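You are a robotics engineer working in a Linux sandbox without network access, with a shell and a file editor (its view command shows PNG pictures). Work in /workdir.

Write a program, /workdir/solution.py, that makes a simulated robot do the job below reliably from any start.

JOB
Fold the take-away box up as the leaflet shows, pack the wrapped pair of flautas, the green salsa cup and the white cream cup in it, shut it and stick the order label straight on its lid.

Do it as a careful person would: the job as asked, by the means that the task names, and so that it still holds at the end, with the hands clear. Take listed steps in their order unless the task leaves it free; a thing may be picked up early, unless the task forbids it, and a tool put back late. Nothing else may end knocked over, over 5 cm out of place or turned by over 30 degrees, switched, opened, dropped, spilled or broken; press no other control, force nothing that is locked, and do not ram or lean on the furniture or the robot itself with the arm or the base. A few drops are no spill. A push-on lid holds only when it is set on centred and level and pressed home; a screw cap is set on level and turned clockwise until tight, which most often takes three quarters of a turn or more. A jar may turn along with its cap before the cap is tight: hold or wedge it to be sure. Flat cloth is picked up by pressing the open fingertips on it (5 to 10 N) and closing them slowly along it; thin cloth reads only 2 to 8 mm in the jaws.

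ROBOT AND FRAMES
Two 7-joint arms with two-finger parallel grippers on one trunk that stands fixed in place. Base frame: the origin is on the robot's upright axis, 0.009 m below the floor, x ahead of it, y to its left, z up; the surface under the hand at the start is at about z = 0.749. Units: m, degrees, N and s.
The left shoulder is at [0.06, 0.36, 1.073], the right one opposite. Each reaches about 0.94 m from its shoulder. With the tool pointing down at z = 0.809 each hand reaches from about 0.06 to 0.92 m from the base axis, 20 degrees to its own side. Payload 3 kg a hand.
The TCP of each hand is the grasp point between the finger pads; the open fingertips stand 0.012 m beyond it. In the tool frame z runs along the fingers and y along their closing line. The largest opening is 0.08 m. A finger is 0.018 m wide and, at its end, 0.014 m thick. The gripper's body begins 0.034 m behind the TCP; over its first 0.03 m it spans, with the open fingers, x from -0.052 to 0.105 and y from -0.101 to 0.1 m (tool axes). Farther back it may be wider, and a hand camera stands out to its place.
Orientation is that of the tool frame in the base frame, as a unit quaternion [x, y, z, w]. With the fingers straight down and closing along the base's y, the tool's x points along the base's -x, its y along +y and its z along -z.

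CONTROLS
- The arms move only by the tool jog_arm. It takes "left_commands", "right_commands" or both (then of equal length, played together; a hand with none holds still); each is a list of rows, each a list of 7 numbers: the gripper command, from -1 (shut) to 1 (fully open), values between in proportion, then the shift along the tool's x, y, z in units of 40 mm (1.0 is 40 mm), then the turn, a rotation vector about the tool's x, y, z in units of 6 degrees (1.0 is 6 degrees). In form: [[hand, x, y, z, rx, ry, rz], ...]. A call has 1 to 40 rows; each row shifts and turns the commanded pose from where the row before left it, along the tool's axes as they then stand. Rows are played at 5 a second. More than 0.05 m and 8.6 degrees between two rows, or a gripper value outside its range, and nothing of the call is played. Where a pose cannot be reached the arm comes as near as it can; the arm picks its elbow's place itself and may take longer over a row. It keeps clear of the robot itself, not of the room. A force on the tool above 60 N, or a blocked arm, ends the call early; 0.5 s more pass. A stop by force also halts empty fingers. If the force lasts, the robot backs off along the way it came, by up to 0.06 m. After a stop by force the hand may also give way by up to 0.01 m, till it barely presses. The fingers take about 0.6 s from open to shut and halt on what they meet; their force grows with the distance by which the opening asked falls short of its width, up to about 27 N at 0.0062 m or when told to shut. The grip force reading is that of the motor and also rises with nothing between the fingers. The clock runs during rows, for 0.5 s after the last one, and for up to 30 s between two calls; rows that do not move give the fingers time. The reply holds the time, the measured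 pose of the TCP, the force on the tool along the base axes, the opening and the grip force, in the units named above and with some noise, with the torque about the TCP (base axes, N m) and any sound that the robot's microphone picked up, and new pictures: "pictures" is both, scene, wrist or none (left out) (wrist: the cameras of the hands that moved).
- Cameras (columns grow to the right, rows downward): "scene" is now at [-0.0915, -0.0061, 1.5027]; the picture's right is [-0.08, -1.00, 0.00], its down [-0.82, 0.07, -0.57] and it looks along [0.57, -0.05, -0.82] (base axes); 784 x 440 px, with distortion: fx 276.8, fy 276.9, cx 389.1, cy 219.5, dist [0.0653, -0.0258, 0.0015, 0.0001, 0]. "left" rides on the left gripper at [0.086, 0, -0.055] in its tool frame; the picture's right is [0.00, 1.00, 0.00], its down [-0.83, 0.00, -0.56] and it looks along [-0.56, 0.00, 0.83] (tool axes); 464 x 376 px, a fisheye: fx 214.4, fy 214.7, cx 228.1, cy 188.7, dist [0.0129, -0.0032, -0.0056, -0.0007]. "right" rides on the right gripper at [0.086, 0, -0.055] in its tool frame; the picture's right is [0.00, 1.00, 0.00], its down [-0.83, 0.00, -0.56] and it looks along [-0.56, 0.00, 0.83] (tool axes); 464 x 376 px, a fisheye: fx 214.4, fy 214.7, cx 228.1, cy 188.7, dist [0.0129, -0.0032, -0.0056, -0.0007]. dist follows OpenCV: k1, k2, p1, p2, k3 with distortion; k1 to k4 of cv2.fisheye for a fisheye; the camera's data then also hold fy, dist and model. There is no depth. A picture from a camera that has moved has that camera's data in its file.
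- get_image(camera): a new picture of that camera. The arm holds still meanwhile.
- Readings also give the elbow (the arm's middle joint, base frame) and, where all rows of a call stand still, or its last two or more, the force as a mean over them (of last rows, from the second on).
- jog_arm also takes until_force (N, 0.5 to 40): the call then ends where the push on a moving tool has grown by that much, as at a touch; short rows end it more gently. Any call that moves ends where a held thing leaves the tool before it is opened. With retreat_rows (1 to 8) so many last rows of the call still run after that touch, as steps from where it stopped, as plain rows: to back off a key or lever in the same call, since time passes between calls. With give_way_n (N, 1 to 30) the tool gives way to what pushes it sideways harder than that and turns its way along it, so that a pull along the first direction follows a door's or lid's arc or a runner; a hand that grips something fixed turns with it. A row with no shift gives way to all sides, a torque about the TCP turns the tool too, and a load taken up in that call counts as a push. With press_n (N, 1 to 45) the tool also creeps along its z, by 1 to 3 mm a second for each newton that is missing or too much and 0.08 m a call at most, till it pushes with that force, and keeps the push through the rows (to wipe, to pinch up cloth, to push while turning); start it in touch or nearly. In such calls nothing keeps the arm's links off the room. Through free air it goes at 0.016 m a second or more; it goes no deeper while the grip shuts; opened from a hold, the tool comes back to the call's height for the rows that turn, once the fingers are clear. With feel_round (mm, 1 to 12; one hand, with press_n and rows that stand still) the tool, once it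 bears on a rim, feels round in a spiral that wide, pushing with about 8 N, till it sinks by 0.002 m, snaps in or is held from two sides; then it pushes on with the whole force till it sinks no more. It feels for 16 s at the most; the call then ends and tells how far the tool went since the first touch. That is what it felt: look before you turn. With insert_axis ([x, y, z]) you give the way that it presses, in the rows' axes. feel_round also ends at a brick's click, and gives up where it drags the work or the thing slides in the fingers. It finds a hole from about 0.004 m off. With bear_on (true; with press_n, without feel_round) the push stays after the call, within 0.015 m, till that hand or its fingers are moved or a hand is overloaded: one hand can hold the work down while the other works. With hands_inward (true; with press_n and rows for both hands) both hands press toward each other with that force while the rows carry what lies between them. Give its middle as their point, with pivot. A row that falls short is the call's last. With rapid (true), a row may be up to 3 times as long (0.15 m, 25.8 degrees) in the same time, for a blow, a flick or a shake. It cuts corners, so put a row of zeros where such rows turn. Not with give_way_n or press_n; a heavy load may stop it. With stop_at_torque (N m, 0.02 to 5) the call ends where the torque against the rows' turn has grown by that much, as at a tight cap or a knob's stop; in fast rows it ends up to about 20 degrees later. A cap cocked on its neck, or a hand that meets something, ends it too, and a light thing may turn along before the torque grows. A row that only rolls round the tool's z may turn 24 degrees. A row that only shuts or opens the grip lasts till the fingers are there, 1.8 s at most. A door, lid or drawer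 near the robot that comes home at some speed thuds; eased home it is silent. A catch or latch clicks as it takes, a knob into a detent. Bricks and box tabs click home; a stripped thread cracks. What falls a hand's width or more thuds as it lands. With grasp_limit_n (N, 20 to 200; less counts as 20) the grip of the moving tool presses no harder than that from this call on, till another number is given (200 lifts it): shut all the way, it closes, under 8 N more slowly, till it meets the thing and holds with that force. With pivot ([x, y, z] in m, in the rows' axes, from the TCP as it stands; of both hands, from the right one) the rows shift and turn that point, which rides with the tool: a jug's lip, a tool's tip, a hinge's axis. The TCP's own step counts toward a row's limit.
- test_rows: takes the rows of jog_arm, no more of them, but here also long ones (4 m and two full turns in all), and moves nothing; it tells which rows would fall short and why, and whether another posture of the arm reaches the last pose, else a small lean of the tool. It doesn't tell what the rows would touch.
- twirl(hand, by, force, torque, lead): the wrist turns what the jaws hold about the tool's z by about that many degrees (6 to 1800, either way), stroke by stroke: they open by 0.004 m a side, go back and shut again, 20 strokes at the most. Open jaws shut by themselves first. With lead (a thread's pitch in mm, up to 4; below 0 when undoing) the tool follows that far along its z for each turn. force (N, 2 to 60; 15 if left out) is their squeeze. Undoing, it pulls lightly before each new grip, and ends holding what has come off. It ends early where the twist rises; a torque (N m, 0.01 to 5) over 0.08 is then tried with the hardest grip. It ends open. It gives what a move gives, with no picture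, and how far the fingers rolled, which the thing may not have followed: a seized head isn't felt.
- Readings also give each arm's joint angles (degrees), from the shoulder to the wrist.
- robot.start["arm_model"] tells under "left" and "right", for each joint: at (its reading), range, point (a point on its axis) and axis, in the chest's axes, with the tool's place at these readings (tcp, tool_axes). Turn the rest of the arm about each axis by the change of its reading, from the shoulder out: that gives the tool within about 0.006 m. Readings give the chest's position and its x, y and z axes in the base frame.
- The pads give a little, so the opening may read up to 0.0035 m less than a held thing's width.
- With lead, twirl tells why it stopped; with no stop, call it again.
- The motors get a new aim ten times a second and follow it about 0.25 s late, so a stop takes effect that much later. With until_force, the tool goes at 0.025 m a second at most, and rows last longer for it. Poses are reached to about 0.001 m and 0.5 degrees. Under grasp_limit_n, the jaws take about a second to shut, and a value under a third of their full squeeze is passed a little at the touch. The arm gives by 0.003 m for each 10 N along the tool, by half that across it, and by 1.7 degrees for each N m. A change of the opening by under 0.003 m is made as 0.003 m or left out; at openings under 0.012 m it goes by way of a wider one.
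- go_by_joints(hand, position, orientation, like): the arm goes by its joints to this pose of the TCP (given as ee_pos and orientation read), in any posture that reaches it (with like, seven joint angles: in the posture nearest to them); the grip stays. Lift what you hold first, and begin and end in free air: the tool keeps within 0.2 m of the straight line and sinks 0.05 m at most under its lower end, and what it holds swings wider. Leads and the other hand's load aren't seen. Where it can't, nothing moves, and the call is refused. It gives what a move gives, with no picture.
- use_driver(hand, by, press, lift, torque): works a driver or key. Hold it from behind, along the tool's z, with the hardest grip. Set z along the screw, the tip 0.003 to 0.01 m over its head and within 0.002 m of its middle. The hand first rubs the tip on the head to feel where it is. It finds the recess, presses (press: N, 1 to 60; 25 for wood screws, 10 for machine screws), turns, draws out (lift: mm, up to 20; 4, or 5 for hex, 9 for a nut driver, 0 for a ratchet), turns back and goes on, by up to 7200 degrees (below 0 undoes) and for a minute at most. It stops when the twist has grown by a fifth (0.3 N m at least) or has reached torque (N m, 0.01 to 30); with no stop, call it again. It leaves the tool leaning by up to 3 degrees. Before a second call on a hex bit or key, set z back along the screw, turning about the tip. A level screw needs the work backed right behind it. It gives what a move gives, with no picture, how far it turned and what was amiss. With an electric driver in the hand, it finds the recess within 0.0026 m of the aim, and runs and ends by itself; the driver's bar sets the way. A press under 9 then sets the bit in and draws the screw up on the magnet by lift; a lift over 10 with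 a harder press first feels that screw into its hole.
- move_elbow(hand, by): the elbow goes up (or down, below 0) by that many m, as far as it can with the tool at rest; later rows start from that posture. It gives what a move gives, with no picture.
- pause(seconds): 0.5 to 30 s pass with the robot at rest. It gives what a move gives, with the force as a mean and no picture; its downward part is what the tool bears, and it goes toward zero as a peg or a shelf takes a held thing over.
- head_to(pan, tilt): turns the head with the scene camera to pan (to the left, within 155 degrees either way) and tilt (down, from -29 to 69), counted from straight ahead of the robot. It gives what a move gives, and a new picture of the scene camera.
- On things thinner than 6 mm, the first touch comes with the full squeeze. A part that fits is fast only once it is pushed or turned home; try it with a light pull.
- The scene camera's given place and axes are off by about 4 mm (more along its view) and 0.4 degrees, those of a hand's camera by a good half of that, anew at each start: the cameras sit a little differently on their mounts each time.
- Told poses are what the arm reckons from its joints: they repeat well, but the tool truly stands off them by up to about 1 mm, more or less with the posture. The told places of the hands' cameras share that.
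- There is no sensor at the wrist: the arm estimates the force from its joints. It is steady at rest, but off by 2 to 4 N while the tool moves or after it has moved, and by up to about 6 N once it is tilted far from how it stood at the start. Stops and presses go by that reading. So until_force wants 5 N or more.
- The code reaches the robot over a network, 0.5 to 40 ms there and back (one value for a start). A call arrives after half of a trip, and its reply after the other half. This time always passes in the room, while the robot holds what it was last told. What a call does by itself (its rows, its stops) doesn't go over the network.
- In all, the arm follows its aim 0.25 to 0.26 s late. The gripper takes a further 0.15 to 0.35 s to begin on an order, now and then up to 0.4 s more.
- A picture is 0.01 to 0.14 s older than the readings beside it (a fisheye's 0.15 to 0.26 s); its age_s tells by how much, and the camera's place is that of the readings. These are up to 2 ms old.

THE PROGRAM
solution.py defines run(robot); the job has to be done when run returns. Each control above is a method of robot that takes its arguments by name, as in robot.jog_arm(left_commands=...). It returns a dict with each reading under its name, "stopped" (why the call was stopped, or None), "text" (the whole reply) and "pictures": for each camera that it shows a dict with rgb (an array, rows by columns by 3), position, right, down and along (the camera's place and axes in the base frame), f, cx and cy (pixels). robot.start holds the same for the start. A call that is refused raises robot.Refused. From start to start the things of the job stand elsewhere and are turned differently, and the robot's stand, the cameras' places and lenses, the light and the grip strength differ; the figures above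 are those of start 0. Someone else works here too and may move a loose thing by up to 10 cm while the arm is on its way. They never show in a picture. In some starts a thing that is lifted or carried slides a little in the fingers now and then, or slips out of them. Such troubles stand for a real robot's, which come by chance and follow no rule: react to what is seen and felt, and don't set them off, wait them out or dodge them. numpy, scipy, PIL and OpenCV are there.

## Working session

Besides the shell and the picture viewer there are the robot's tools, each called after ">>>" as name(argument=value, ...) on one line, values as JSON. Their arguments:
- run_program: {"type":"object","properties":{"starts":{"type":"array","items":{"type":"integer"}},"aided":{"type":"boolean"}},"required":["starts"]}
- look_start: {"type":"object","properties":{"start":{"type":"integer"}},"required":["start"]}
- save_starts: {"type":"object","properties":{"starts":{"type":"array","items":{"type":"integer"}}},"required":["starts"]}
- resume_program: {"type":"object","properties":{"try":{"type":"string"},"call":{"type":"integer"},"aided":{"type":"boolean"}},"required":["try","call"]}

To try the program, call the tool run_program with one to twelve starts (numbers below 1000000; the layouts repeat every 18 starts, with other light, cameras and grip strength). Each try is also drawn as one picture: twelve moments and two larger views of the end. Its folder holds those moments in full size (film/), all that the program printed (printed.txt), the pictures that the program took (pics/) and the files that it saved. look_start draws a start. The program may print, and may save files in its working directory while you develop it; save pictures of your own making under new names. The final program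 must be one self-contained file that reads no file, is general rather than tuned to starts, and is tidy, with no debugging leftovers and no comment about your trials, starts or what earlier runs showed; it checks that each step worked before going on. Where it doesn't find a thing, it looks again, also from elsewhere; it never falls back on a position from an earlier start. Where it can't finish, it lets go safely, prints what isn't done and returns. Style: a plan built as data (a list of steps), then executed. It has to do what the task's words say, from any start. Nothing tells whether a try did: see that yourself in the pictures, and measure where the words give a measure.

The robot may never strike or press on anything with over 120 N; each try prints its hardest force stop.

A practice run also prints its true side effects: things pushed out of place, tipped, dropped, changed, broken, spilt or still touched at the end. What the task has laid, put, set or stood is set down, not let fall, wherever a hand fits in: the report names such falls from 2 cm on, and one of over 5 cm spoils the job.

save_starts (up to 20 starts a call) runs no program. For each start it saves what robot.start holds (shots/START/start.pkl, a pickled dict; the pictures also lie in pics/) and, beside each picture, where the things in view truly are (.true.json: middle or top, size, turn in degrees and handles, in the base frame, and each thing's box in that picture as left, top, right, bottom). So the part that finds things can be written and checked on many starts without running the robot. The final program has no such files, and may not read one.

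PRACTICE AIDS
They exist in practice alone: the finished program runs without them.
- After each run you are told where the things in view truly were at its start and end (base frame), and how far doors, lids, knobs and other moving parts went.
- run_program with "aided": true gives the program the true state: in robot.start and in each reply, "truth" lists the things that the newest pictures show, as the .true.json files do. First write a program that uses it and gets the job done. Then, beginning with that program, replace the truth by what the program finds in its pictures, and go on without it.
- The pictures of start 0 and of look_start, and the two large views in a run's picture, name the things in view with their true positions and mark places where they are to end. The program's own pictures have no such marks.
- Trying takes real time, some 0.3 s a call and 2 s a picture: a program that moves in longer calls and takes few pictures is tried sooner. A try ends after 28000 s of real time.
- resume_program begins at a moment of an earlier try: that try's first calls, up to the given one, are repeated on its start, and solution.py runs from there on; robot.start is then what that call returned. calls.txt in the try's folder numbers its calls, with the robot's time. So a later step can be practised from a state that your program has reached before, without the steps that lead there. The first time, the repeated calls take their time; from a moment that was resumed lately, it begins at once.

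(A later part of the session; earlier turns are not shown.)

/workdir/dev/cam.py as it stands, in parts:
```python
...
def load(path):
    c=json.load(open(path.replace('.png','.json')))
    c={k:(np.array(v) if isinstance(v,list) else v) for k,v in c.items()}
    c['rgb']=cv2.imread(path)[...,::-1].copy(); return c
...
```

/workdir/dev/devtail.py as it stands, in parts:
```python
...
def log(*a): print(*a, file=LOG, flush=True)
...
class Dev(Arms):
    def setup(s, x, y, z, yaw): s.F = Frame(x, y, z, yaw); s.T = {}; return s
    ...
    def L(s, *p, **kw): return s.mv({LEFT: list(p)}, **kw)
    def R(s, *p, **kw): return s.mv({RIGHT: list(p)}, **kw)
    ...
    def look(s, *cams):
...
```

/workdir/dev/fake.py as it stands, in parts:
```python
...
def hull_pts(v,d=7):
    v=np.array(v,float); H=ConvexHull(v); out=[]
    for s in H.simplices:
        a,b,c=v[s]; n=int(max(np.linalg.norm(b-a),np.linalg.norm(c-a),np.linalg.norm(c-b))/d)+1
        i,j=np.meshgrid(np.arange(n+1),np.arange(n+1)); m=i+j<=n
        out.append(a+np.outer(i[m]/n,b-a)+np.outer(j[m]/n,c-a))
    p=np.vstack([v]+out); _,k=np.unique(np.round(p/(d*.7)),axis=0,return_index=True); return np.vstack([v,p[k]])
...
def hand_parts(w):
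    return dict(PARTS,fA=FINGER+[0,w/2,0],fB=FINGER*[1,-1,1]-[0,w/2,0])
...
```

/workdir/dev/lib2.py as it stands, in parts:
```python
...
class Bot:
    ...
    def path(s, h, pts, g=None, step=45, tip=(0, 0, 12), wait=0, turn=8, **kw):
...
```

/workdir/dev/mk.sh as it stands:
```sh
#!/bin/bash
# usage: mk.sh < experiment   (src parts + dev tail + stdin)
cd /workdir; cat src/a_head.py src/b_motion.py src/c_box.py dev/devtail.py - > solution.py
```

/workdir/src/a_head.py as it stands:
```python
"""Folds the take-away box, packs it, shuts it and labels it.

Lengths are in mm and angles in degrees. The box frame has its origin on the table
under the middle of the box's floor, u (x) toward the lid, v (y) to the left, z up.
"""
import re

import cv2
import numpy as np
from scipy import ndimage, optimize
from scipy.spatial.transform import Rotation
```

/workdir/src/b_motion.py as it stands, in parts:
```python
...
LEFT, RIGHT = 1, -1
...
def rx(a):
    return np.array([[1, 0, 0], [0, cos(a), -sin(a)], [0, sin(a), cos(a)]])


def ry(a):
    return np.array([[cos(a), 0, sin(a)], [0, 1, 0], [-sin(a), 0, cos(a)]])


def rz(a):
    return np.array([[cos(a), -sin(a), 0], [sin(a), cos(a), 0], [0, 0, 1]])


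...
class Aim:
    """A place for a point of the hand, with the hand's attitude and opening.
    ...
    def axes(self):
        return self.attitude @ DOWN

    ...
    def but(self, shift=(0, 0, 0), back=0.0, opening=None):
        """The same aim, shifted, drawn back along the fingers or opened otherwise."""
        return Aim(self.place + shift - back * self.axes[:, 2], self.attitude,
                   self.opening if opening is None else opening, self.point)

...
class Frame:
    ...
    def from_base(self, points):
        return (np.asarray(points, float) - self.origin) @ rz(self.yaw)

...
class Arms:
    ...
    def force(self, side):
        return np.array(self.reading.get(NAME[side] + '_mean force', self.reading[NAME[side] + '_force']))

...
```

```bash
cd /workdir && for f in tmp/lib.py tmp/lib2.py tmp/first2.py tmp/e38.py tmp/e43.py tmp/e44.py tmp/e46.py; do echo "=== $f"; cat $f; done
```

```text
=== tmp/lib.py
def wall(al, th=0, w=0, v=-78, up=0, out=0):
    a = al + th
    return Aim((61.5 - 123 * cos(th) - 40 * cos(a), v, 1.3 + up + 123 * sin(th) + 40 * sin(a)), ry(a - 90) @ rx(out) @ rz(90), w, (0, 0, -6))
def push(th, lean, depth, pitch=0, r=135, v=-140, y=40): return Aim((61.5 + r * cos(th) + 1.3 * sin(th), v, 1.3 + r * sin(th) - 1.3 * cos(th)), ry(pitch) @ rx(lean), 80, (9, -y, -depth))
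def ear(u, v, z, lean, w=0, psi=0, y=0): return Aim((u, v, z), rz(psi) @ rx(lean) @ rz(-90), w, (9, y, 0))
def flap(phi, lean, r=112, u=-20): return Aim((u, -98.3 - r * cos(phi) - 1.3 * sin(phi), 1.3 + r * sin(phi) - 1.3 * cos(phi)), rx(lean), 46, (0, -23, 0))
def pad(v, z, lean, w=46, u=-3, y=0): return Aim((u, v, z), rx(lean), w, (0, -w / 2 - y, 0))
def over(g, zo, u=-3, r=42):
    dv, dz = 7.5 + r * sin(g), 65 + r * cos(g) - zo
    return pad(-100.5, zo, np.degrees(np.arctan2(dz, dv)), np.hypot(dv, dz), u)
def corner(u, v, z, w, psi, rho, lean=52): return Aim((u, v, z), rz(psi) @ ry(-rho) @ rx(lean) @ rz(-90), w, (9, -w / 2, 0))
def fork(phi, bend, w=8, d=35, u=-5):
    a = phi + bend
    return Aim((u, -98.3 - 63 * cos(phi) - d * cos(a) - 1.3 * sin(a), 1.3 + 63 * sin(phi) + d * sin(a) - 1.3 * cos(a)), rx(90 - a + 6), w, (0, -w / 2, 0))
=== tmp/lib2.py
def ears(B, h):
    M = lambda *a, **k: B.H(h, *[x.on(h) for x in a], **k)
    M(ear(-88, -135, 90, 35)); M(ear(-88, -135, 38, 35), speed=80)
    M(ear(-55, -127, 38, 40), ear(-32, -106, 38, 40), ear(-28, -80, 38, 45, 0, -10), speed=100)
    M(ear(-28, -135, 38, 45), ear(-10, -170, 45, 30, 80), ear(108, -165, 45, 35, 80, y=40), speed=150)
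    M(ear(108, -136, 36, 35, 80, y=40), speed=100)
    M(ear(55, -128, 38, 40, 80, 5, y=40), ear(36, -108, 38, 48, 80, 10, y=40), speed=100)
    M(ear(25, -106, 38, 52, 50, 0, y=25), wait=2)
    M(ear(25, -68, 33, 57, 50, 0, y=25), speed=60, wait=12); B.look(NAME[h])
    M(ear(25, -135, 38, 45, 50, 0, y=25), speed=60)
=== tmp/first2.py
def first(robot):
    ex, eyaw, cy, SL = 332, 4.8, -35, -10
    x, y, z, yaw = true_frame(robot); B = Dev(robot).setup(x, y, z, yaw)
    both = lambda *aims: {h: [a.on(h) for a in aims] for h in NAME}
    cage = Aim((133.5, -130.5, -1.2), rz(90))
    B.mv(both(cage.but((4, -11, 120)), cage.but((4, -11, 10))))
    B.mv(both(cage.but((4, -11, 0)), cage), speed=30)
    F0 = B.F; F1 = Frame(ex + 124.5 - 20 - (cy + 100) * sin(eyaw), cy, z, eyaw)
    B.move({h: [Frame(*(F0.origin + s * (F1.origin - F0.origin)), F0.yaw + s * (F1.yaw - F0.yaw)).aim(cage.on(h)) for s in np.linspace(.1, 1, 10)] for h in NAME}, speed=70)
    B.F = F1
    B.mv(both(cage.but((3, -8, 0)), cage.but((3, -8, 110))), speed=100)
    hold = Aim((95, -38, 2.6), ry(38), 80, (-9, 0, 0)); v = 75
    def scoop(a, lean, r=184.5, up=10, side=0): return Aim((61.5 - r * cos(a), v, 1.3 + r * sin(a)), ry(-lean) @ rx(-side * SL / 20) @ rz(-90), 80, (0, -40, -up))
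    def carry(th, al, w=0): return Aim((61.5 - 123 * cos(th) - 40 * cos(al), v, 1.3 + 123 * sin(th) + 40 * sin(al)), ry(al - 90) @ rx(-SL) @ rz(-90), w, (0, 0, -6))
    B.mv({RIGHT: [hold.but((0, -60, 100)), hold.but((0, 0, 8))], LEFT: [Aim((-60, 130, 110), rz(-90), 80), scoop(0, 10, 192).but((0, 0, 30))]})
    B.R(hold.but((0, 0, -7)), speed=40)
    B.L(scoop(0, 10, 192), scoop(0, 10), speed=40); B.state()
    B.L(*[scoop(a, lean, side=side) for a, lean, side in ((2, 16, 0), (5, 25, 0), (10, 35, 0), (20, 38, 8), (30, 38, 15), (42, 36, 20))], speed=100)
    B.L(carry(54, 54, 80), speed=80); B.L(carry(54, 54), wait=2)
    B.R(hold.but((0, 0, 10)), hold.but((60, -230, 140)))
    tip = lambda th, al, du=-100, dz=0: carry(th, al).but((du, 0, dz))
    B.L(tip(62, 68, 0, 14), tip(75, 82, -100, 14), speed=130); B.L(tip(88, 96, -100, 3), speed=80); B.look('left')
    B.L(*[tip(a, a + 9) for a in (100, 112, 124, 136)], speed=100, wait=20); B.look('left', 'scene')
    B.L(*[tip(a, a, -100, 3) for a in (115, 95, 75)], speed=130); B.look('left', 'scene')
    B.L(*[tip(th, al, du, dz) for th, al, du, dz in ((62, 66, -50, 10), (55, 60, 0, 8), (40, 58, 0, 0), (30, 65, 0, 1), (20, 72, 0, 2), (10, 80, 0, 3), (0, 90, 0, 4))], speed=100)
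    B.look('left', 'scene'); return B
=== tmp/e38.py
def ears(B, h):
    M = lambda *a, **k: B.H(h, *[x.on(h) for x in a], **k)
    M(Aim((-60, -190, 130), rx(35)), ear(-88, -135, 100, 35), ear(-88, -135, 38, 35))
    M(ear(-55, -127, 38, 40), ear(-32, -106, 38, 40), ear(-28, -80, 38, 45, 0, -10), speed=100)
    M(ear(-28, -135, 38, 45), ear(-10, -170, 45, 30, 80), ear(108, -165, 45, 35, 80, y=40), speed=150)
    M(ear(108, -136, 36, 35, 80, y=40), speed=100); B.look(NAME[h])
    M(ear(55, -128, 38, 40, 80, 5, y=40), ear(36, -108, 38, 48, 80, 10, y=40), speed=100)
    M(ear(28, -106, 38, 52, 50, 0, y=25), wait=2)
    M(ear(28, -73, 33, 57, 50, 0, y=25), speed=60, wait=12); B.look(NAME[h])
    M(ear(28, -135, 38, 45, 50, 0, y=25), speed=60); M(ear(-10, -180, 70, 40, 46), Aim((-40, -215, 170), rx(25), 46)); B.look(NAME[h])
def lift_flap(B, h, grip, about, roll):
    M = lambda *a, **k: B.H(h, *[x.on(h) for x in a], **k)
    up = lambda a: a.turned(rx(-roll), (0, about, 0))
    B.H(-h, up(grip).on(h), speed=60); B.look(NAME[h])
    M(up(pad(-245, 40, 37, u=-10)), up(pad(-245, -16, 37, u=-10)))
    M(up(pad(-217, -14, 40, u=-10)), up(flap(0, 42, 116, -10)), up(fork(12, 25, 46, 50)), up(fork(14, 30, 46)), speed=70); B.look(NAME[h])
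    M(up(fork(14, 30)), speed=35, wait=1); B.look(NAME[h])
    B.mv({h: [fork(40, 20).on(h)], -h: [grip.on(h)]}, speed=60); B.look(NAME[h])
    M(fork(58, 12), fork(75, 8), fork(90, 3), speed=80, wait=8); B.look(NAME[h])
    M(pad(-100, 100, 25), speed=35); M(pad(-72, 96, 45), pad(-60, 80, 55), speed=80); B.look(NAME[h])
def side_fold(B, h):
    L = lambda *a, **k: B.H(h, *[x.on(h) for x in a], **k)
    look = lambda: B.look(NAME[h])
    L(pad(-150, 105, 55), pad(-175, 110, 45, 80), corner(20, -175, 75, 80, 0, 0, 40), corner(20, -160, 42, 80, 0, 0, 48), speed=120); look(); B.state(right_outer=48, right_top=25, right_inner=20, right_back_ear=70, right_front_ear=70)
    L(corner(20, -125, 37, 80, 6, 0, 54), corner(20, -103, 37, 80, 11, 0, 55), speed=60); look(); B.state(right_outer=87)
    L(corner(-15, -102, 37, 80, 10, 0, 55), speed=60); look(); B.state(back=90, right_back_ear=90, right_front_ear=90)
    L(corner(-16, -95, 37, 80, 6, 0, 55), speed=30); look()
    L(corner(-16, -95, 37, 80, -10, 0, 55), speed=30); look()
    L(corner(-20, -95.5, 53, 58, -10, 0, 55), wait=1); look()
    L(corner(-20, -95.5, 53, 58, -8, 28, 55)); look(); B.state()
    for g, zo, p in ((45, 53, 4.5), (70, 53, 4.5), (95, 51, 4.5), (120, 44, 4.5), (140, 33, 3), (160, 25.5, 1)):
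        L(over(g, zo).but((0, p, 0)), speed=50, wait=1); look()
    L(pad(-95, 26, 0, 0).turned(ry(-10), (-3, -95, 32)), wait=8); look()
    L(pad(-110, 26, 0, 30), wait=3); B.look(NAME[h], 'scene')
def main(robot):
    import os
    X, Y, z = [float(a) for a in os.environ.get('P', '450,-42,740').split(',')]
    B = first(robot).setup(X, Y, z, 0)
    carry = lambda al, w=0, out=20: wall(al, w=w, v=-72 if out < 0 else -78, up=3.7 if out < 0 else 1, out=out).on(LEFT)
    B.L(carry(90, 0, -10), speed=80); B.look('left'); B.L(carry(90, 8, -10), wait=2); B.L(carry(90, 8)); B.look('left'); B.L(carry(90), wait=2); B.state(front=90, back=58); B.look('left')
    ears(B, RIGHT); lift_flap(B, RIGHT, carry(90), 230, 12); side_fold(B, RIGHT)
=== tmp/e43.py
def main(robot):
    B = Dev(robot).setup(450, -38, 740, 0); h = RIGHT
    L = lambda *a, **k: B.H(h, *[x.on(h) for x in a], **k)
    look = lambda: B.look(NAME[h])
    L(corner(20, -130, 44, 80, 6, 0, 59), corner(20, -103, 49, 80, 11, 0, 66), speed=60); look()
    L(corner(-18, -102, 50, 80, 10, 0, 66), speed=60); look()
    L(corner(-19, -91, 50, 80, 4, 0, 66), speed=30, wait=2); look()
    L(corner(-18, -93, 50, 80, -9, 0, 60), speed=30, wait=2); look()
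    L(corner(-18, -93, 50, 46, -9, 0, 50), speed=30, ease=True, wait=2); look()
    L(corner(-18, -93, 50, 46, -10, 40, 45), wait=2); look()
    for lean, z in ((45, 50), (28, 50), (12, 49), (2, 47), (2, 36), (2, 27)):
        L(pad(-93, z, lean, 46, -9), speed=40, wait=2); look()
    L(pad(-99, 26, 0, 20, -9), speed=25, ease=True, wait=2); look()
    L(pad(-100, 26, 0, 12, -9), speed=25, ease=True, wait=2); look()
    L(pad(-95, 26, 0, 0, -9), wait=4); look()
    L(pad(-110, 26, 0, 30, -9), wait=3); B.look(NAME[h], 'scene')
=== tmp/e44.py
def main(robot):
    B = Dev(robot).setup(450, -38, 740, 0); h = RIGHT
    L = lambda *a, **k: B.H(h, *[x.on(h) for x in a], **k)
    look = lambda: B.look(NAME[h])
    L(pad(-94, 29, 2, 46, -9), speed=40)
    L(pad(-94, 27, -1, 24, -9), speed=25, ease=True, wait=2); look()
    L(pad(-94, 27, 7, 17, -9), speed=15, ease=True, wait=2); look()
    L(pad(-94, 27, 10, 12, -9), speed=15, ease=True, wait=2); look()
    L(pad(-94, 27, 0, 9, -9), speed=15, ease=True, wait=4); look()
    L(pad(-89.5, 27, 0, 0, -9), speed=15, wait=4); look()
    L(pad(-94.5, 27, 0, 10, -9), speed=15, wait=4); look()
    for z in (21, 18, 15):
        L(pad(-94.5, z, 0, 10, -9), speed=15, wait=2); look()
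    L(pad(-95, z, 0, 0, -9), speed=15, wait=4); look()
    L(pad(-110, z, 0, 30, -9), wait=3); B.look(NAME[h], 'scene')
=== tmp/e46.py
def main(robot):
    B = Dev(robot).setup(450, -38, 740, 0); h = LEFT
    g = lambda z, w, p=8, u=-20: Aim((u, -91, z), ry(p), w)
    M = lambda *a, **k: B.H(h, *[x.on(h) for x in a], **k)
    look = lambda: B.look(NAME[h])
    B.R(g(29, 30), speed=60); B.R(g(29, 0), wait=3)
    a = wall(90, w=50, v=-72, up=1, out=20).on(LEFT)
    B.L(a, wait=2); B.L(a.but(back=70)); look()
    B.L(a.but((0, 50, 20), back=70, opening=0)); B.settle_arm(LEFT, B.F.aim(ear(-88, -145, 140, 35).on(LEFT)), [10, 0, 8, 155, 90, 30, 15]); log('  ', B.reading['t'], B.reading['left_joint angles'])
    ears(B, LEFT); M(ear(-10, -180, 70, 40, 46), Aim((-40, -215, 170), rx(25), 46))
    up = lambda a: a.turned(rx(-15), (0, 99.6, 0))
    B.R(up(g(29, 0).on(LEFT)).on(LEFT), speed=60); look()
    M(up(pad(-245, 40, 37, u=-10)), up(pad(-245, -16, 37, u=-10)))
    M(up(pad(-217, -14, 40, u=-10)), up(flap(0, 42, 116, -10)), up(fork(12, 25, 46, 50)), up(fork(14, 30, 46)), speed=70); look()
    M(up(fork(14, 30)), speed=35, wait=1); look()
    B.mv({h: [fork(40, 20).on(h)], -h: [g(29, 0)]}, speed=60); look()
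    M(fork(58, 12), fork(75, 8), fork(90, 3), speed=80); look()
    M(pad(-100, 100, 25), speed=35); M(pad(-72, 96, 45), pad(-60, 82, 55), speed=80, wait=8); look()
    M(pad(-150, 110, 55), pad(-175, 130, 45), corner(-16, -180, 130, 46, 0, 0, 38), speed=150); look(); M(corner(-16, -180, 62, 46, 0, 0, 38), corner(-16, -160, 42, 46, 0, 0, 48), speed=80); look()
    M(corner(-16, -130, 44, 46, 0, 0, 55), corner(-16, -101, 50, 46, -9, 0, 55), speed=60); look()
    M(corner(-18, -101, 50, 46, -10, 40, 45), wait=2); look()
    M(pad(-100, 50, 45, 46, -9), pad(-100, 36, 38, 46, -9), speed=40); look()
    B.R(g(29, 36), wait=3); look(); B.R(Aim((-20, -100, 75), rx(15), 36), Aim((-30, -220, 150), rx(15), 36), speed=100); look()
    for lean, z, w in ((20, 38, 46), (4, 36, 42), (0, 27, 26), (7, 27, 17), (10, 27, 12), (0, 27, 9), (0, 27, 10)):
        M(pad(-100, z, lean, w, -9), speed=30, ease=True, wait=1); look()
    for z in (21, 18, 15):
        M(pad(-99.5, z, 0, 10, -9), speed=15, wait=2); look()
    M(pad(-110, z, 0, 30, -9), wait=3); M(pad(-110, 100, 0, 30, -9)); B.look(NAME[h], 'scene')
```

```bash
cd /workdir && for f in dev/clr.py dev/fake.py dev/dry.sh dev/last.sh dev/mont.py dev/cam.py; do echo "=== $f"; cat $f; done; ls runs/049_start14 runs/049_start14/*/ | head -80
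```

```text
=== dev/clr.py
import sys; sys.path.insert(0,'/workdir/dev')
import numpy as np
from fake import hand_parts
exec(''.join(open('/workdir/src/'+f).read() for f in ('a_head.py','b_motion.py','c_box.py')))
np.set_printoptions(precision=1,suppress=True,linewidth=200)
def pdist(P,v):
    e1=v[1]-v[0]; e1/=np.linalg.norm(e1); n=np.cross(e1,v[len(v)//2+1]-v[0]); n/=np.linalg.norm(n); e2=np.cross(n,e1)
    q=(P-v[0])@np.array([e1,e2]).T; h=np.abs((P-v[0])@n); o=(v-v[0])@np.array([e1,e2]).T; o2=np.roll(o,-1,0); d=o2-o
    t=np.clip(((q[:,None]-o)*d).sum(2)/(d*d).sum(1),0,1); e=np.linalg.norm(q[:,None]-o-t[...,None]*d,axis=2).min(1)
    c=((o[:,1]>q[:,None,1])!=(o2[:,1]>q[:,None,1]))&(q[:,None,0]<o[:,0]+d[:,0]*(q[:,None,1]-o[:,1])/np.where(d[:,1]==0,1e-9,d[:,1]))
    return np.hypot(np.maximum(h-1.3,0),np.where(c.sum(1)%2,0,e))
def parts(aim): return {k:aim.at((0,0,0))+v@aim.axes.T for k,v in hand_parts(aim.opening).items()}
def near(aim,lim=10,**ang):
    out=folded({k.replace('_',' '):v for k,v in ang.items()}); r={}
    for p,P in parts(aim).items():
        if P[:,2].min()<lim: r[p,'table']=P[:,2].min()
        for k,v in out.items():
            if np.any(P.min(0)-v.max(0)>lim) or np.any(v.min(0)-P.max(0)>lim): continue
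            d=pdist(P,v).min()
            if d<lim: r[p,k]=d
    return r
def show(r): return ', '.join('%s-%s:%.0f'%(*k,d) for k,d in r.items())
=== dev/fake.py
"""Offline dry run: kinematics, clearances and a sketch. usage: fake.py START [program]"""
import sys, pickle, json, glob, os, numpy as np, cv2
sys.path.insert(0,'/workdir/dev')
from kin import frames,to_q,to_read
from scipy.spatial import cKDTree, ConvexHull
from scipy.spatial.transform import Rotation as Rot
def hull_pts(v,d=7):
    v=np.array(v,float); H=ConvexHull(v); out=[]
    for s in H.simplices:
        a,b,c=v[s]; n=int(max(np.linalg.norm(b-a),np.linalg.norm(c-a),np.linalg.norm(c-b))/d)+1
        i,j=np.meshgrid(np.arange(n+1),np.arange(n+1)); m=i+j<=n
        out.append(a+np.outer(i[m]/n,b-a)+np.outer(j[m]/n,c-a))
    p=np.vstack([v]+out); _,k=np.unique(np.round(p/(d*.7)),axis=0,return_index=True); return np.vstack([v,p[k]])
def slab(*lv): return [(x,y,-up) for up,x0,x1,y0,y1 in lv for x in (x0,x1) for y in (y0,y1)]
def cyl(r,u0,u1): return [(r*np.cos(a),r*np.sin(a),-u) for a in np.arange(16)*np.pi/8 for u in (u0,u1)]
BLOCK_Y=float(os.environ.get('BY',35))
PARTS={'body':hull_pts(slab((46,-15,15,-98,98),(62,-21,21,-102,102),(100,-28,28,-98,98),(112,-28,28,-85,85))),
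 'block':hull_pts(slab((50,-52,-28,-BLOCK_Y,BLOCK_Y),(95,-52,-28,-BLOCK_Y,BLOCK_Y))),
 'cam':hull_pts(slab((57,80,100,-15,15),(75,70,110,-15,15),(95,80,100,-15,15))),
 'stalk':hull_pts(slab((76,70,80,-10,10),(90,70,80,-10,10),(98,25,30,-10,10),(112,25,30,-10,10))),
 'wrist':hull_pts(cyl(44,112,200),10)}
FINGER=hull_pts(slab((0,-9,9,0,13.5),(37,-10,10,0,25),(50,-10,10,0,25)),3)
def hand_parts(w):
    return dict(PARTS,fA=FINGER+[0,w/2,0],fB=FINGER*[1,-1,1]-[0,w/2,0])
def capsules(h,T):
    P=lambda k,*p:T[k][:3,:3]@np.array(p,float)+1000*T[k][:3,3]
    pr=(0,-60,-120) if h=='right' else (60,0,-120)
    return {'up':(P(3,0,0,-316),P(3,0,0,-70),62),'elb':(P(4,0,0,-60),P(4,0,0,60),60),'fore':(P(5,0,0,-340),P(5,0,0,-210),58),
      'fore2':(P(5,0,60,-200),P(5,0,90,-30),36),'w5':(P(5,0,0,0),P(5,0,82,0),48),'w7':(P(7,0,0,-42),P(7,0,0,60),46),'knob':(P(8,0,0,-120),P(8,*pr),28)}
def cap_pts(c):
    return {k:(a+np.linspace(0,1,12)[:,None]*(b-a),r) for k,(a,b,r) in c.items()}
class Fake:
    fake=True
    class Refused(Exception): pass
    def __init__(s,n,prog=None):
        s.start=pickle.load(open(f'/workdir/shots/{n%18}/start.pkl','rb')); s.prog=prog
        s.q={h:to_q(h,s.start[h+'_joint angles']) for h in ('left','right')}; s.home={h:s.q[h].copy() for h in s.q}
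        s.lim={h:np.sort(np.stack([to_q(h,np.array(s.start['arm_model'][h]['range'])[:,k]) for k in (0,1)]),0) for h in s.q}
        s.cmd={h:(np.array(s.start[h+'_ee_pos']),Rot.from_quat(s.start[h+'_orientation']).as_matrix()) for h in s.q}
        s.w={h:80. for h in s.q}; s.t=0; s.box=None; s.ang={}; s.snaps=[]; s.n=0; s.quiet=False; s.worst={}
        th={}
        for f in glob.glob(f'/workdir/shots/{n%18}/pics/*.true.json'):
            for t in json.load(open(f))['things']: th[t['name']]=t
        s.th=th; s.start['truth']=list(th.values()); s.z=1000*th['take-away box']['foot_top_z'][0]
        def blk(c,yaw,size,z0,z1):
            v=np.array([(a*size[0]/2,b*size[1]/2,z) for a in (-1,1) for b in (-1,1) for z in (z0,z1)])
            return hull_pts(v)@Rot.from_euler('z',yaw,degrees=True).as_matrix().T+[c[0],c[1],s.z]
        l=th['order label']; a=np.radians(l['yaw']+90)
        s.obs={'feeder':blk(1000*np.array(l['centre'][:2])+28*np.array([np.cos(a),np.sin(a)]),l['yaw'],(120,120),0,75)}
        s.obs['food']=np.vstack([blk(1000*np.array(th[k]['centre']),th[k]['yaw'],1000*np.array(th[k]['size']),8,34) for k in ('wrapped pair of flautas','green salsa cup','white cream cup')])
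        s.tree={k:cKDTree(v) for k,v in s.obs.items()}
    def ik(s,h,p,R):
        q=s.q[h].copy(); lo,hi=s.lim[h]+np.radians([[2],[-2]])
        for it in range(40):
            T=frames(h,q); e=np.r_[p-T[8][:3,3],.3*Rot.from_matrix(R@T[8][:3,:3].T).as_rotvec()]
            if it>1 and np.linalg.norm(e)<2e-5: break
            J=np.array([np.r_[np.cross(T[i][:3,2],T[8][:3,3]-T[i][:3,3]),.3*T[i][:3,2]] for i in range(1,8)]).T
            W=np.diag(np.clip(np.minimum(q-lo,hi-q)/.12,.02,1))
            Ji=W@J.T@np.linalg.inv(J@W@J.T+1e-5*np.eye(6))
            q=np.clip(q+Ji@e*(.4 if it<3 else 1)+(np.eye(7)-Ji@J)@(s.home[h]-q)*(.003 if it==0 else 0),lo,hi)
        s.q[h]=q; return np.linalg.norm(e)*1000
    def geo(s,h):
        T=frames(h,s.q[h]); R=T[8][:3,:3]; p=1000*T[8][:3,3]+12*R[:,2]
        g={k:(v@R.T+p,0) for k,v in hand_parts(s.w[h]).items()}; g.update(cap_pts(capsules(h,T))); return g
    def clear(s,m):
        G={h:s.geo(h) for h in s.q}
        def upd(k,d,what):
            if k not in m or d<m[k][0]: m[k]=(d,what)
        Rt={k:(cKDTree(p),r,p.mean(0),np.linalg.norm(p-p.mean(0),axis=1).max()) for k,(p,r) in G['right'].items()}
        for k,(p,r) in G['left'].items():
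            c=p.mean(0); rad=np.linalg.norm(p-c,axis=1).max()
            for k2,(t,r2,c2,rad2) in Rt.items():
                if np.linalg.norm(c-c2)-rad-rad2-r-r2<60: upd('arms',t.query(p,distance_upper_bound=200)[0].min()-r-r2,k+'/'+k2)
        for h in G:
            for k,(p,r) in G[h].items():
                if k[0]!='f' or k[1]=='o': upd('table',p[:,2].min()-r-s.z,h[0]+k)
                upd('platform',np.hypot(np.maximum(p[:,0]-167,0),np.maximum(p[:,2]-740,0)).min()-r,h[0]+k)
                if p[:,2].min()-r-s.z<110:
                    for o,t in s.tree.items(): upd(o,t.query(p,distance_upper_bound=100)[0].min()-r,h[0]+k)
            d=np.degrees(np.minimum(s.q[h]-s.lim[h][0],s.lim[h][1]-s.q[h])); upd('joint',d.min(),h[0]+str(d.argmin()+1))
    def jog_arm(s,left_commands=None,right_commands=None,**kw):
        C={h:c for h,c in (('left',left_commands),('right',right_commands)) if c}; m={}; s.n+=1; err=0
        for i in range(len(list(C.values())[0])):
            for h,c in C.items():
                r=np.array(c[i]); p,R=s.cmd[h]; assert np.linalg.norm(r[1:4])<=1.25 and abs(r[0])<=1
                s.cmd[h]=(p+R@r[1:4]*.04,R@Rot.from_rotvec(np.radians(6*r[4:])).as_matrix()); s.w[h]=40*(r[0]+1)
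                err=max(err,s.ik(h,*s.cmd[h]))
            s.t+=.2; s.clear(m)
        s.t+=.5; lim=dict(arms=40,table=8,feeder=20,food=15,joint=12,platform=20)
        bad={k:v for k,v in m.items() if v[0]<lim[k]}
        if err>1: bad['IK']=(-err,'')
        for k,v in bad.items():
            if k not in s.worst or v[0]<s.worst[k][0]: s.worst[k]=(round(v[0]),v[1],s.n)
        return s.reply(' '.join('%s:%.0f(%s)'%(k,*v) for k,v in bad.items())+(''.join(' '+str(to_read(h,s.q[h]).round().astype(int).tolist()) for h in C) if os.environ.get('J') else ''))
    def reply(s,text=''):
        r={'t':s.t,'stopped':None,'text':text,'pictures':{}}
        for h in s.q:
            r.update({h+'_ee_pos':s.cmd[h][0],h+'_orientation':Rot.from_matrix(s.cmd[h][1]).as_quat(),h+'_force':[0,0,0],h+'_grasp_force':0,h+'_gripper_width':s.w[h]/1000,h+'_joint angles':to_read(h,s.q[h]).round()})
        return r
    def go_by_joints(s,hand,position,orientation,like):
        s.q[hand]=to_q(hand,like); s.cmd[hand]=(np.array(position),Rot.from_quat(orientation).as_matrix()); e=s.ik(hand,*s.cmd[hand]); s.t+=3; return s.reply('IK %.0f'%e)
    def get_image(s,camera): return s.reply()
    def pause(s,seconds): s.t+=seconds; return s.reply()
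    def state(s,F,ang):
        s.ang.update(ang); out={k:F.to_base(v) for k,v in s.prog['folded'](s.ang).items()}; G={h:s.geo(h) for h in s.q}; o=[]
        for k,v in out.items():
            n=np.cross(v[1]-v[0],v[-1]-v[0]); n/=np.linalg.norm(n); t=cKDTree(hull_pts(np.vstack([v+n*1.3,v-n*1.3]),4))
            for h in G:
                for p,(pts,r) in G[h].items():
                    d=t.query(pts,distance_upper_bound=100)[0].min()-r
                    if d<(3 if p in('fA','fB') else 9): o.append('%s%s-%s:%.0f'%(h[0],p,k,d))
        s.prog['log']('   #%d near'%len(s.snaps),', '.join(o)); s.snaps.append((F,out,G))
    def draw(s,idx,path='/workdir/tmp/m.png'):
        rows=[]
        for i in idx:
            F,out,G=s.snaps[i]; row=[]
            for ax,ay,oy in (((0,-1,0),(0,0,-1),400),((1,0,0),(0,0,-1),400),((0,-1,0),(-1,0,0),280)):
                sc=.7; im=np.full((int(440*sc),int(640*sc),3),255,np.uint8)
                pr=lambda P:((F.from_base(P)@np.array([ax,ay]).T+[320,oy])*sc).round().astype(np.int32)
                def poly(P,col,r=0,a=.25):
                    q=pr(P)
                    if r: q=np.vstack([q+(sc*r*np.array([np.cos(t),np.sin(t)])).astype(np.int32) for t in np.arange(16)*np.pi/8])
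                    q=cv2.convexHull(q); l=im.copy(); cv2.fillPoly(l,[q],col); cv2.addWeighted(l,a,im,1-a,0,im); cv2.polylines(im,[q],True,col,1,cv2.LINE_AA)
                for v in s.obs.values(): poly(v,(90,90,90))
                for h,col in (('left',(200,60,0)),('right',(0,0,220))):
                    for p,r in G[h].values(): poly(p,col,r,.1 if r else .2)
                for v in out.values(): poly(v,(0,140,0),0,.15)
                if ay[2]: cv2.line(im,(0,int(oy*sc)),(999,int(oy*sc)),(0,0,0))
                cv2.putText(im,str(i),(3,15),0,.5,(0,0,0)); im[:,-1]=0; row.append(im)
            rows.append(np.hstack(row))
        cv2.imwrite(path,np.vstack(rows))
if __name__=='__main__':
    os.chdir('/workdir/tmp'); prog={}; exec(open('/workdir/solution.py').read(),prog)
    f=Fake(int(sys.argv[1]),prog); prog['run'](f)
    import re
    print(re.sub(r' d\[[^]]*\] e\S+| F\[[^]]*\]','',open('log.txt').read()))
    if len(sys.argv)>2: f.draw([int(a) for a in sys.argv[2:]])
=== dev/dry.sh
python /workdir/dev/fake.py "$@" | sed 's/[LR] \[[^]]*\]//g; s/ *w[0-9.]*\.[0-9]//g' | grep -v '^ *$' | tr '\n' '~' | sed 's/~   #/ #/g' | tr '~' '\n' | tr -s ' ' | grep -vE '^t[0-9]+[ ;]*$'
=== dev/last.sh
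for d in $(ls -d /workdir/runs/* | tail -${1:-1}); do echo $d; cat $d/log.txt | tr '\n' '~' | sed 's/~      / /g' | tr '~' '\n' | sed "s/ d\[[^]]*\] e[0-9.]*//g" | tr -s " " | sed 's/\. / /g; s/\.\]/]/g; s/\[ /[/g'; tail -5 $d/printed.txt; done; date
=== dev/mont.py
import sys, cv2, numpy as np
def mont(files, out, cols=2, sc=1.0):
    ims=[]
    for f in files:
        im=cv2.imread(f)
        if 'scene' not in f and 'film' not in f: im=im[::-1,::-1].copy()
        im=cv2.resize(im,None,fx=sc,fy=sc,interpolation=cv2.INTER_CUBIC)
        cv2.putText(im,f.split('/')[-1],(5,18),0,0.6,(0,255,255),2)
        ims.append(im)
    h=max(i.shape[0] for i in ims); w=max(i.shape[1] for i in ims)
    rows=-(-len(ims)//cols)
    g=np.zeros((rows*h,cols*w,3),np.uint8)
    for k,im in enumerate(ims): g[k//cols*h:k//cols*h+im.shape[0],k%cols*w:k%cols*w+im.shape[1]]=im
    cv2.imwrite(out,g)
if __name__=='__main__':
    mont(sys.argv[3:],'/workdir/tmp/m.png',int(sys.argv[1]),float(sys.argv[2]))
=== dev/cam.py
import numpy as np, cv2, json
def load(path):
    c=json.load(open(path.replace('.png','.json')))
    c={k:(np.array(v) if isinstance(v,list) else v) for k,v in c.items()}
    c['rgb']=cv2.imread(path)[...,::-1].copy(); return c
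def project(c,P):
    d=np.asarray(P,float)-c['position']
    x,y,z=d@c['right'],d@c['down'],d@c['along']
    k=c['dist']
    if c['model']=='fisheye':
        r=np.hypot(x,y)+1e-12; t=np.arctan2(r,z); t2=t*t
        s=t*(1+t2*(k[0]+t2*(k[1]+t2*(k[2]+t2*k[3]))))/r
        a,b=x*s,y*s
    else:
        z=np.maximum(z,1e-3);x,y=x/z,y/z; r2=x*x+y*y; s=1+r2*(k[0]+r2*(k[1]+r2*k[4]))
        a=x*s+2*k[2]*x*y+k[3]*(r2+2*x*x); b=y*s+k[2]*(r2+2*y*y)+2*k[3]*x*y
    return np.stack([c['f']*a+c['cx'],c['fy']*b+c['cy']],-1)
def rect(c,o,ax,ay,xr,yr,res):
    xs=np.arange(xr[0],xr[1],res); ys=np.arange(yr[0],yr[1],res)
    X,Y=np.meshgrid(xs,ys)
    P=np.array(o)+X[...,None]*np.array(ax)+Y[...,None]*np.array(ay)
    uv=project(c,P).astype(np.float32)
    return cv2.remap(c['rgb'],uv[...,0],uv[...,1],cv2.INTER_CUBIC)
runs/049_start14:
calls.txt
film
film.png
joints.txt
log.txt
pics
printed.txt
solution.py

runs/049_start14/film/:
00_124s.png
01_124s.png
02_130s.png
03_139s.png
04_148s.png
05_158s.png
06_167s.png
07_177s.png
08_187s.png
09_198s.png
10_205s.png
11_205s.png

runs/049_start14/pics/:
132_scene.json
132_scene.png
137_left.json
137_left.png
151_left.json
151_left.png
155_left.json
155_left.png
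159_left.json
159_left.png
161_left.json
161_left.png
163_left.json
163_left.png
165_left.json
165_left.png
169_left.json
169_left.png
171_left.json
171_left.png
173_left.json
173_left.png
175_left.json
175_left.png
178_left.json
178_left.png
180_left.json
180_left.png
182_left.json
182_left.png
184_left.json
184_left.png
186_left.json
186_left.png
189_left.json
189_left.png
191_left.json
191_left.png
194_left.json
194_left.png
196_left.json
196_left.png
198_left.json
198_left.png
200_left.json
200_left.png
205_left.json
205_left.png
207_left.json
207_left.png
209_left.json
209_left.png
212_left.json
212_left.png
213_scene.json
```

View /workdir/runs/049_start14/film.png

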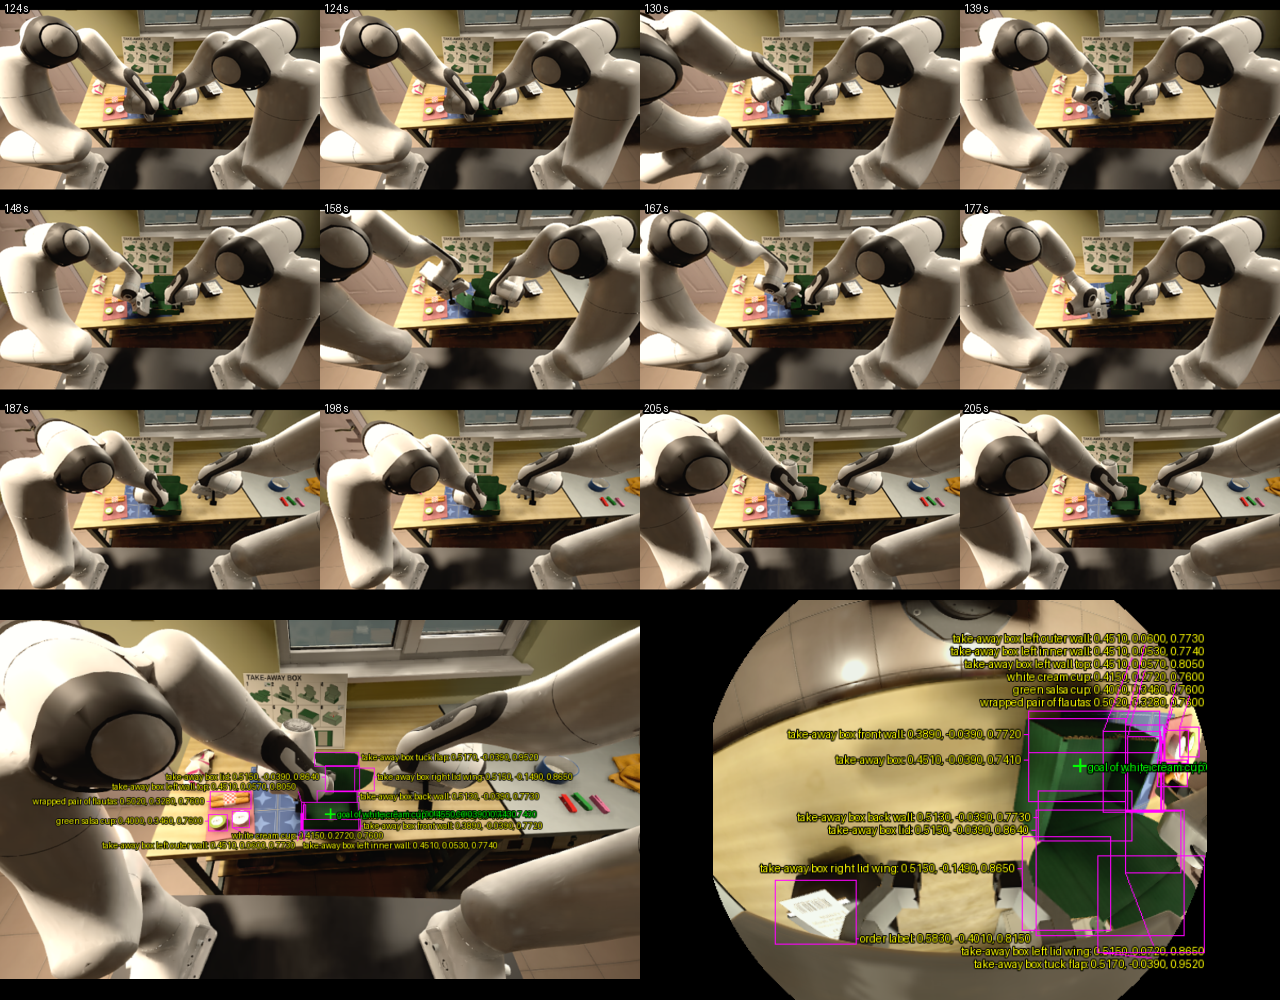

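View /workdir/start0/pics/000_scene.png

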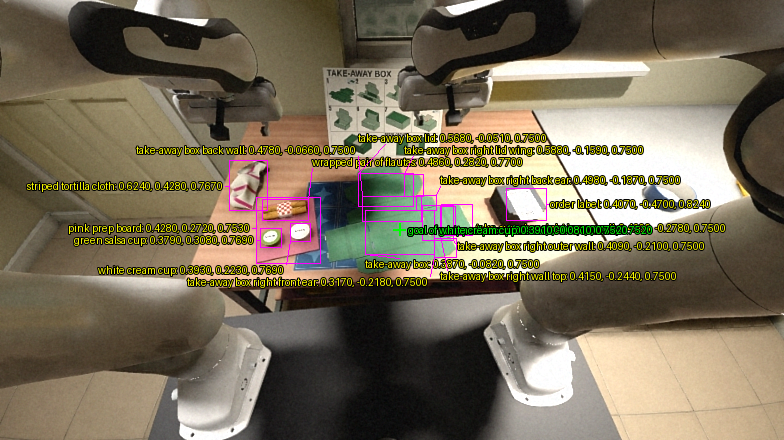

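```bash
cd /workdir && python - <<'E'
import json,glob
for n in range(18):
    th={}
    for f in glob.glob(f'shots/{n}/pics/*.true.json'):
        for t in json.load(open(f))['things']: th[t['name']]=t
    o=[]
    for k in ('wrapped pair of flautas','green salsa cup','white cream cup','order label'):
        t=th[k]; o.append('%s y%.0f %s'%([round(1000*a) for a in t['centre'][:2]],t['yaw'],[round(1000*a) for a in t['size']]))
    print(n,' | '.join(o).replace(', ',','))
print(th['wrapped pair of flautas']); print(th['green salsa cup']); print(th['order label'])
E
cat > tmp/s.py <<'E'
import sys; sys.path.insert(0,'/workdir/dev')
from clr import *
from fake import hull_pts
FL=hull_pts([(a*68,b*(13+13*c),13*d) for a in (-1,1) for b in (-1,1) for c,d in ((0,1),(0,-1),(.7,.7),(.7,-.7),(1,0))],8)
HP={k:v[::1] for k,v in hand_parts(56).items()}
H=np.vstack([HP[k] for k in ('fA','fB','body','block','cam')])
def sdbox(P,lo,hi):
    d=np.maximum(np.array(lo)-P,P-np.array(hi)); return np.linalg.norm(np.maximum(d,0),axis=1)+np.minimum(d.max(1),0)
W=[((-63,-100,0),(-60,100,65)),((60,-100,0),(63,100,65)),((-62,90,0),(62,100,67)),((-62,-100,0),(62,-90,67)),((60,-140,65),(200,140,240))]
def pose(x):
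    u,v,z,psi,tau,roll,s,lean=x
    Rf=rz(-90+psi)@ry(tau)@rx(roll)   # flautas axes: x nose
    c=np.array([u,v,z]); a=Aim(c+Rf@(-s,0,-5),Rf@ry(-lean),56); return c,Rf,a
def cost(x,m=3):
    c,Rf,a=pose(x); P=a.place+H@a.axes.T; Q=c+FL@Rf.T
    pen=sum(np.maximum(m-sdbox(P,*w),0).sum()**.5 for w in W)+max(0,5-P[:,2].min())
    pen+=max(0,np.abs(Q[:,0]).max()-57)+max(0,np.abs(Q[:,1]).max()-85)+max(0,2.6-Q[:,2].min())
    return c[2]+3*pen+.03*abs(x[5])+.01*abs(x[7])
for rl in (0.1,15,35):
    r=optimize.differential_evolution(cost,[(-35,35),(-30,30),(15,70),(-55,55),(0,45),(-rl,rl),(0,52),(-30,30)],seed=1,maxiter=120,popsize=10,polish=False)
    print(rl,r.x,r.fun,pose(r.x)[2].place)
E
time python tmp/s.py
```

```text
0 [486,282] y-81 [132,50,26] | [379,308] y-81 [58,58,25] | [393,223] y-81 [58,58,25] | [407,-470] y-85 [76,114,0]
1 [570,170] y-91 [132,50,26] | [477,214] y-91 [54,54,25] | [475,130] y-91 [54,54,25] | [431,-565] y-98 [76,114,0]
2 [453,158] y64 [132,50,26] | [526,74] y64 [57,57,24] | [563,151] y64 [57,57,24] | [526,-589] y-68 [76,114,0]
3 [313,335] y85 [132,50,26] | [408,286] y85 [50,50,26] | [415,367] y85 [50,50,26] | [510,-446] y-47 [76,114,0]
4 [558,384] y-82 [132,50,26] | [460,411] y-82 [52,52,25] | [470,332] y-82 [52,52,25] | [485,-372] y-89 [76,114,0]
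5 [416,273] y8 [132,50,26] | [389,175] y8 [53,53,26] | [469,186] y8 [53,53,26] | [417,-530] y-77 [76,114,0]
6 [424,421] y-25 [132,50,26] | [352,355] y-25 [58,58,24] | [421,323] y-25 [58,58,24] | [381,-426] y-105 [76,114,0]
7 [519,273] y2 [132,50,26] | [480,174] y2 [51,51,26] | [565,177] y2 [51,51,26] | [439,-562] y-115 [76,114,0]
8 [579,287] y-91 [132,50,26] | [479,327] y-91 [59,59,24] | [479,250] y-91 [59,59,24] | [404,-467] y-87 [76,114,0]
9 [447,337] y107 [132,50,26] | [552,327] y107 [57,57,24] | [530,402] y107 [57,57,24] | [500,-428] y-59 [76,114,0]
10 [575,247] y-94 [132,50,26] | [479,291] y-94 [52,52,23] | [474,216] y-94 [52,52,23] | [492,-474] y-126 [76,114,0]
11 [495,356] y-100 [132,50,26] | [403,411] y-100 [53,53,26] | [390,335] y-100 [53,53,26] | [518,-478] y-58 [76,114,0]
12 [617,378] y-74 [132,50,26] | [517,390] y-74 [59,59,26] | [538,314] y-74 [59,59,26] | [573,-389] y-72 [76,114,0]
13 [500,517] y-22 [132,50,26] | [428,447] y-22 [52,52,24] | [502,417] y-22 [52,52,24] | [533,-370] y-63 [76,114,0]
14 [502,328] y-78 [132,50,26] | [400,346] y-78 [57,57,25] | [415,272] y-78 [57,57,25] | [583,-401] y-75 [76,114,0]
15 [589,214] y85 [132,50,26] | [679,163] y85 [54,54,25] | [686,249] y85 [54,54,25] | [495,-491] y-102 [76,114,0]
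16 [469,309] y-12 [132,50,26] | [410,230] y-12 [57,57,27] | [490,213] y-12 [57,57,27] | [426,-557] y-72 [76,114,0]
17 [595,194] y-101 [132,50,26] | [513,254] y-101 [54,54,25] | [497,169] y-101 [54,54,25] | [576,-539] y-102 [76,114,0]
{'name': 'wrapped pair of flautas', 'centre': [0.595, 0.194, 0.762], 'size': [0.132, 0.05, 0.026], 'yaw': -101.0, 'tilt': 0, 'foot_top_z': [0.749, 0.775], 'box': [178, 119, 277, 164]}
{'name': 'green salsa cup', 'centre': [0.513, 0.254, 0.762], 'size': [0.054, 0.054, 0.025], 'yaw': -101.0, 'tilt': 0, 'foot_top_z': [0.749, 0.774], 'box': [251, 67, 296, 110]}
{'name': 'order label', 'centre': [0.576, -0.539, 0.816], 'size': [0.076, 0.114, 0.0], 'yaw': -102.0, 'tilt': 0, 'foot_top_z': [0.815, 0.816]}
0.1 [ -0.  -23.9  30.3  52.5  12.8  -0.1   9.   28.5] 65.03028724083929 [ -7.9 -17.9  27.5]
15 [-0.   1.2 47.8 43.3 29.5  1.5 51.9 29.5] 56.50919142182585 [-32.6  35.9  69. ]
35 [-11.7  -6.   47.2 -22.3  23.3  31.5  48.8   3.8] 48.250925539596004 [ 8.4 36.  62.6]
real	0m33.554s
user	0m33.618s
sys	0m0.060s
```

```bash
cd /workdir && sed -i '/^for rl in/,$d' tmp/s.py && cat >> tmp/s.py <<'E'
for psi,roll in ((0,10),(0,20),(0,30),(0,36),(15,15),(15,25),(30,10),(30,20),(-15,30)):
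    f=lambda y: cost([y[0],0,y[1],psi,y[2],roll,48,y[3]],4)
    r=optimize.differential_evolution(f,[(-35,35),(15,70),(0,45),(0,20)],seed=1,maxiter=40,popsize=8,polish=False)
    y=r.x; print(psi,roll,'u z tau lean',y,round(r.fun,1),pose([y[0],0,y[1],psi,y[2],roll,48,y[3]])[2].place)
E
time python tmp/s.py
```

```text
0 10 u z tau lean [-34.8  54.2  35.5   2.7] 65.1 [-33.9  41.9  78.1]
0 20 u z tau lean [-31.4  56.6  36.4  19.9] 57.4 [-29.7  41.4  81.3]
0 30 u z tau lean [-9.9 55.5 33.   9. ] 56.5 [-7.4 42.6 78. ]
0 36 u z tau lean [-3.6 53.9 29.5 18.8] 55.1 [-0.6 43.8 74. ]
15 15 u z tau lean [-31.2  27.1   6.4  13.2] 76.3 [-42.5  46.9  27.6]
15 25 u z tau lean [-18.7  58.9  38.6  18.9] 59.9 [-27.1  39.5  85.3]
30 10 u z tau lean [-23.7  25.7   6.8  15.1] 94.8 [-47.   42.2  26.6]
30 20 u z tau lean [-2.4 69.9 20.9 20. ] 70.7 [-24.2  41.1  82.6]
-15 30 u z tau lean [-14.   51.8  28.7   7.4] 52.8 [-0.2 42.  71.1]
real	0m10.792s
user	0m10.944s
sys	0m0.028s
```

```bash
cd /workdir && cat > tmp/e50.py <<'E'
def where(B, *names):
    for n in names:
        t = [t for k, t in B.T.items() if n in k]
        if t: log('      ', n, B.F.from_base(1000 * np.array(t[0]['centre'])), 'yaw', t[0]['yaw'], 'tilt', t[0]['tilt'])
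def main(robot):
    B = Dev(robot).setup(451, -39, 740, 0)
    g = lambda z, w, p=0, u=-20: Aim((u, -95, z), ry(p), w)
    B.L(Aim((-40, 130, 170), np.eye(3)), speed=100)
    B.R(g(100, 30)); B.R(g(29, 30), speed=60); B.R(g(29, 0), wait=3)
    p = lambda u: Aim((u, 70, 172), ry(-50), 0, (-9, 0, 0))
    B.L(p(20), speed=120)
    for u in (66, 75, 82, 88, 94):
        B.L(p(u), speed=30, wait=2); B.look('left')
        if np.linalg.norm(B.force(LEFT)) > 12: break
    B.L(p(20), speed=60); B.look('left')
    B.R(g(29, 30), wait=3); B.R(g(100, 30), Aim((-30, -220, 150), rx(15), 36), speed=100)
    # flautas
    c = B.F.from_base((502, 328, 760)); Rf = rz(-78); s = 45
    grip = lambda c, Rf, w: Aim(np.array(c) + Rf @ (-s, 0, -6), Rf @ ry(-10), w)
    B.L(Aim((-20, 200, 170), rz(-40), 72), grip(c, Rf, 72).but((0, 0, 90))); B.look('left')
    B.L(grip(c, Rf, 72), speed=80); B.look('left')
    B.L(grip(c, Rf, 0), wait=5, grasp_limit_n=20); B.look('left'); log(B.reading['left_grasp_force'])
    B.L(grip(c, Rf, 0).but((0, 0, 120)), speed=120); B.look('left'); where(B, 'flautas')
    Rp = rz(-90) @ ry(22) @ rx(32)
    B.L(grip((-10, 0, 125), Rp, 0), speed=150); B.look('left', 'right'); where(B, 'flautas')
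    for u, z in ((-8, 80), (-6, 60), (-2, 52), (2, 46)):
        B.L(grip((u, 0, z), Rp, 0), speed=40, wait=2); B.look('right'); where(B, 'flautas')
    B.L(grip((2, 0, 46), Rp, 54), wait=4); B.look('right'); where(B, 'flautas')
    B.L(grip((-6, 0, 60), Rp, 62), speed=20, ease=True, wait=2); B.look('right'); where(B, 'flautas')
    B.L(grip((-10, 0, 125), Rp, 62), speed=60); B.look('left', 'right', 'scene'); where(B, 'flautas')
E
cat tmp/lib.py tmp/e50.py | dev/mk.sh
```

```text
(no output)
```

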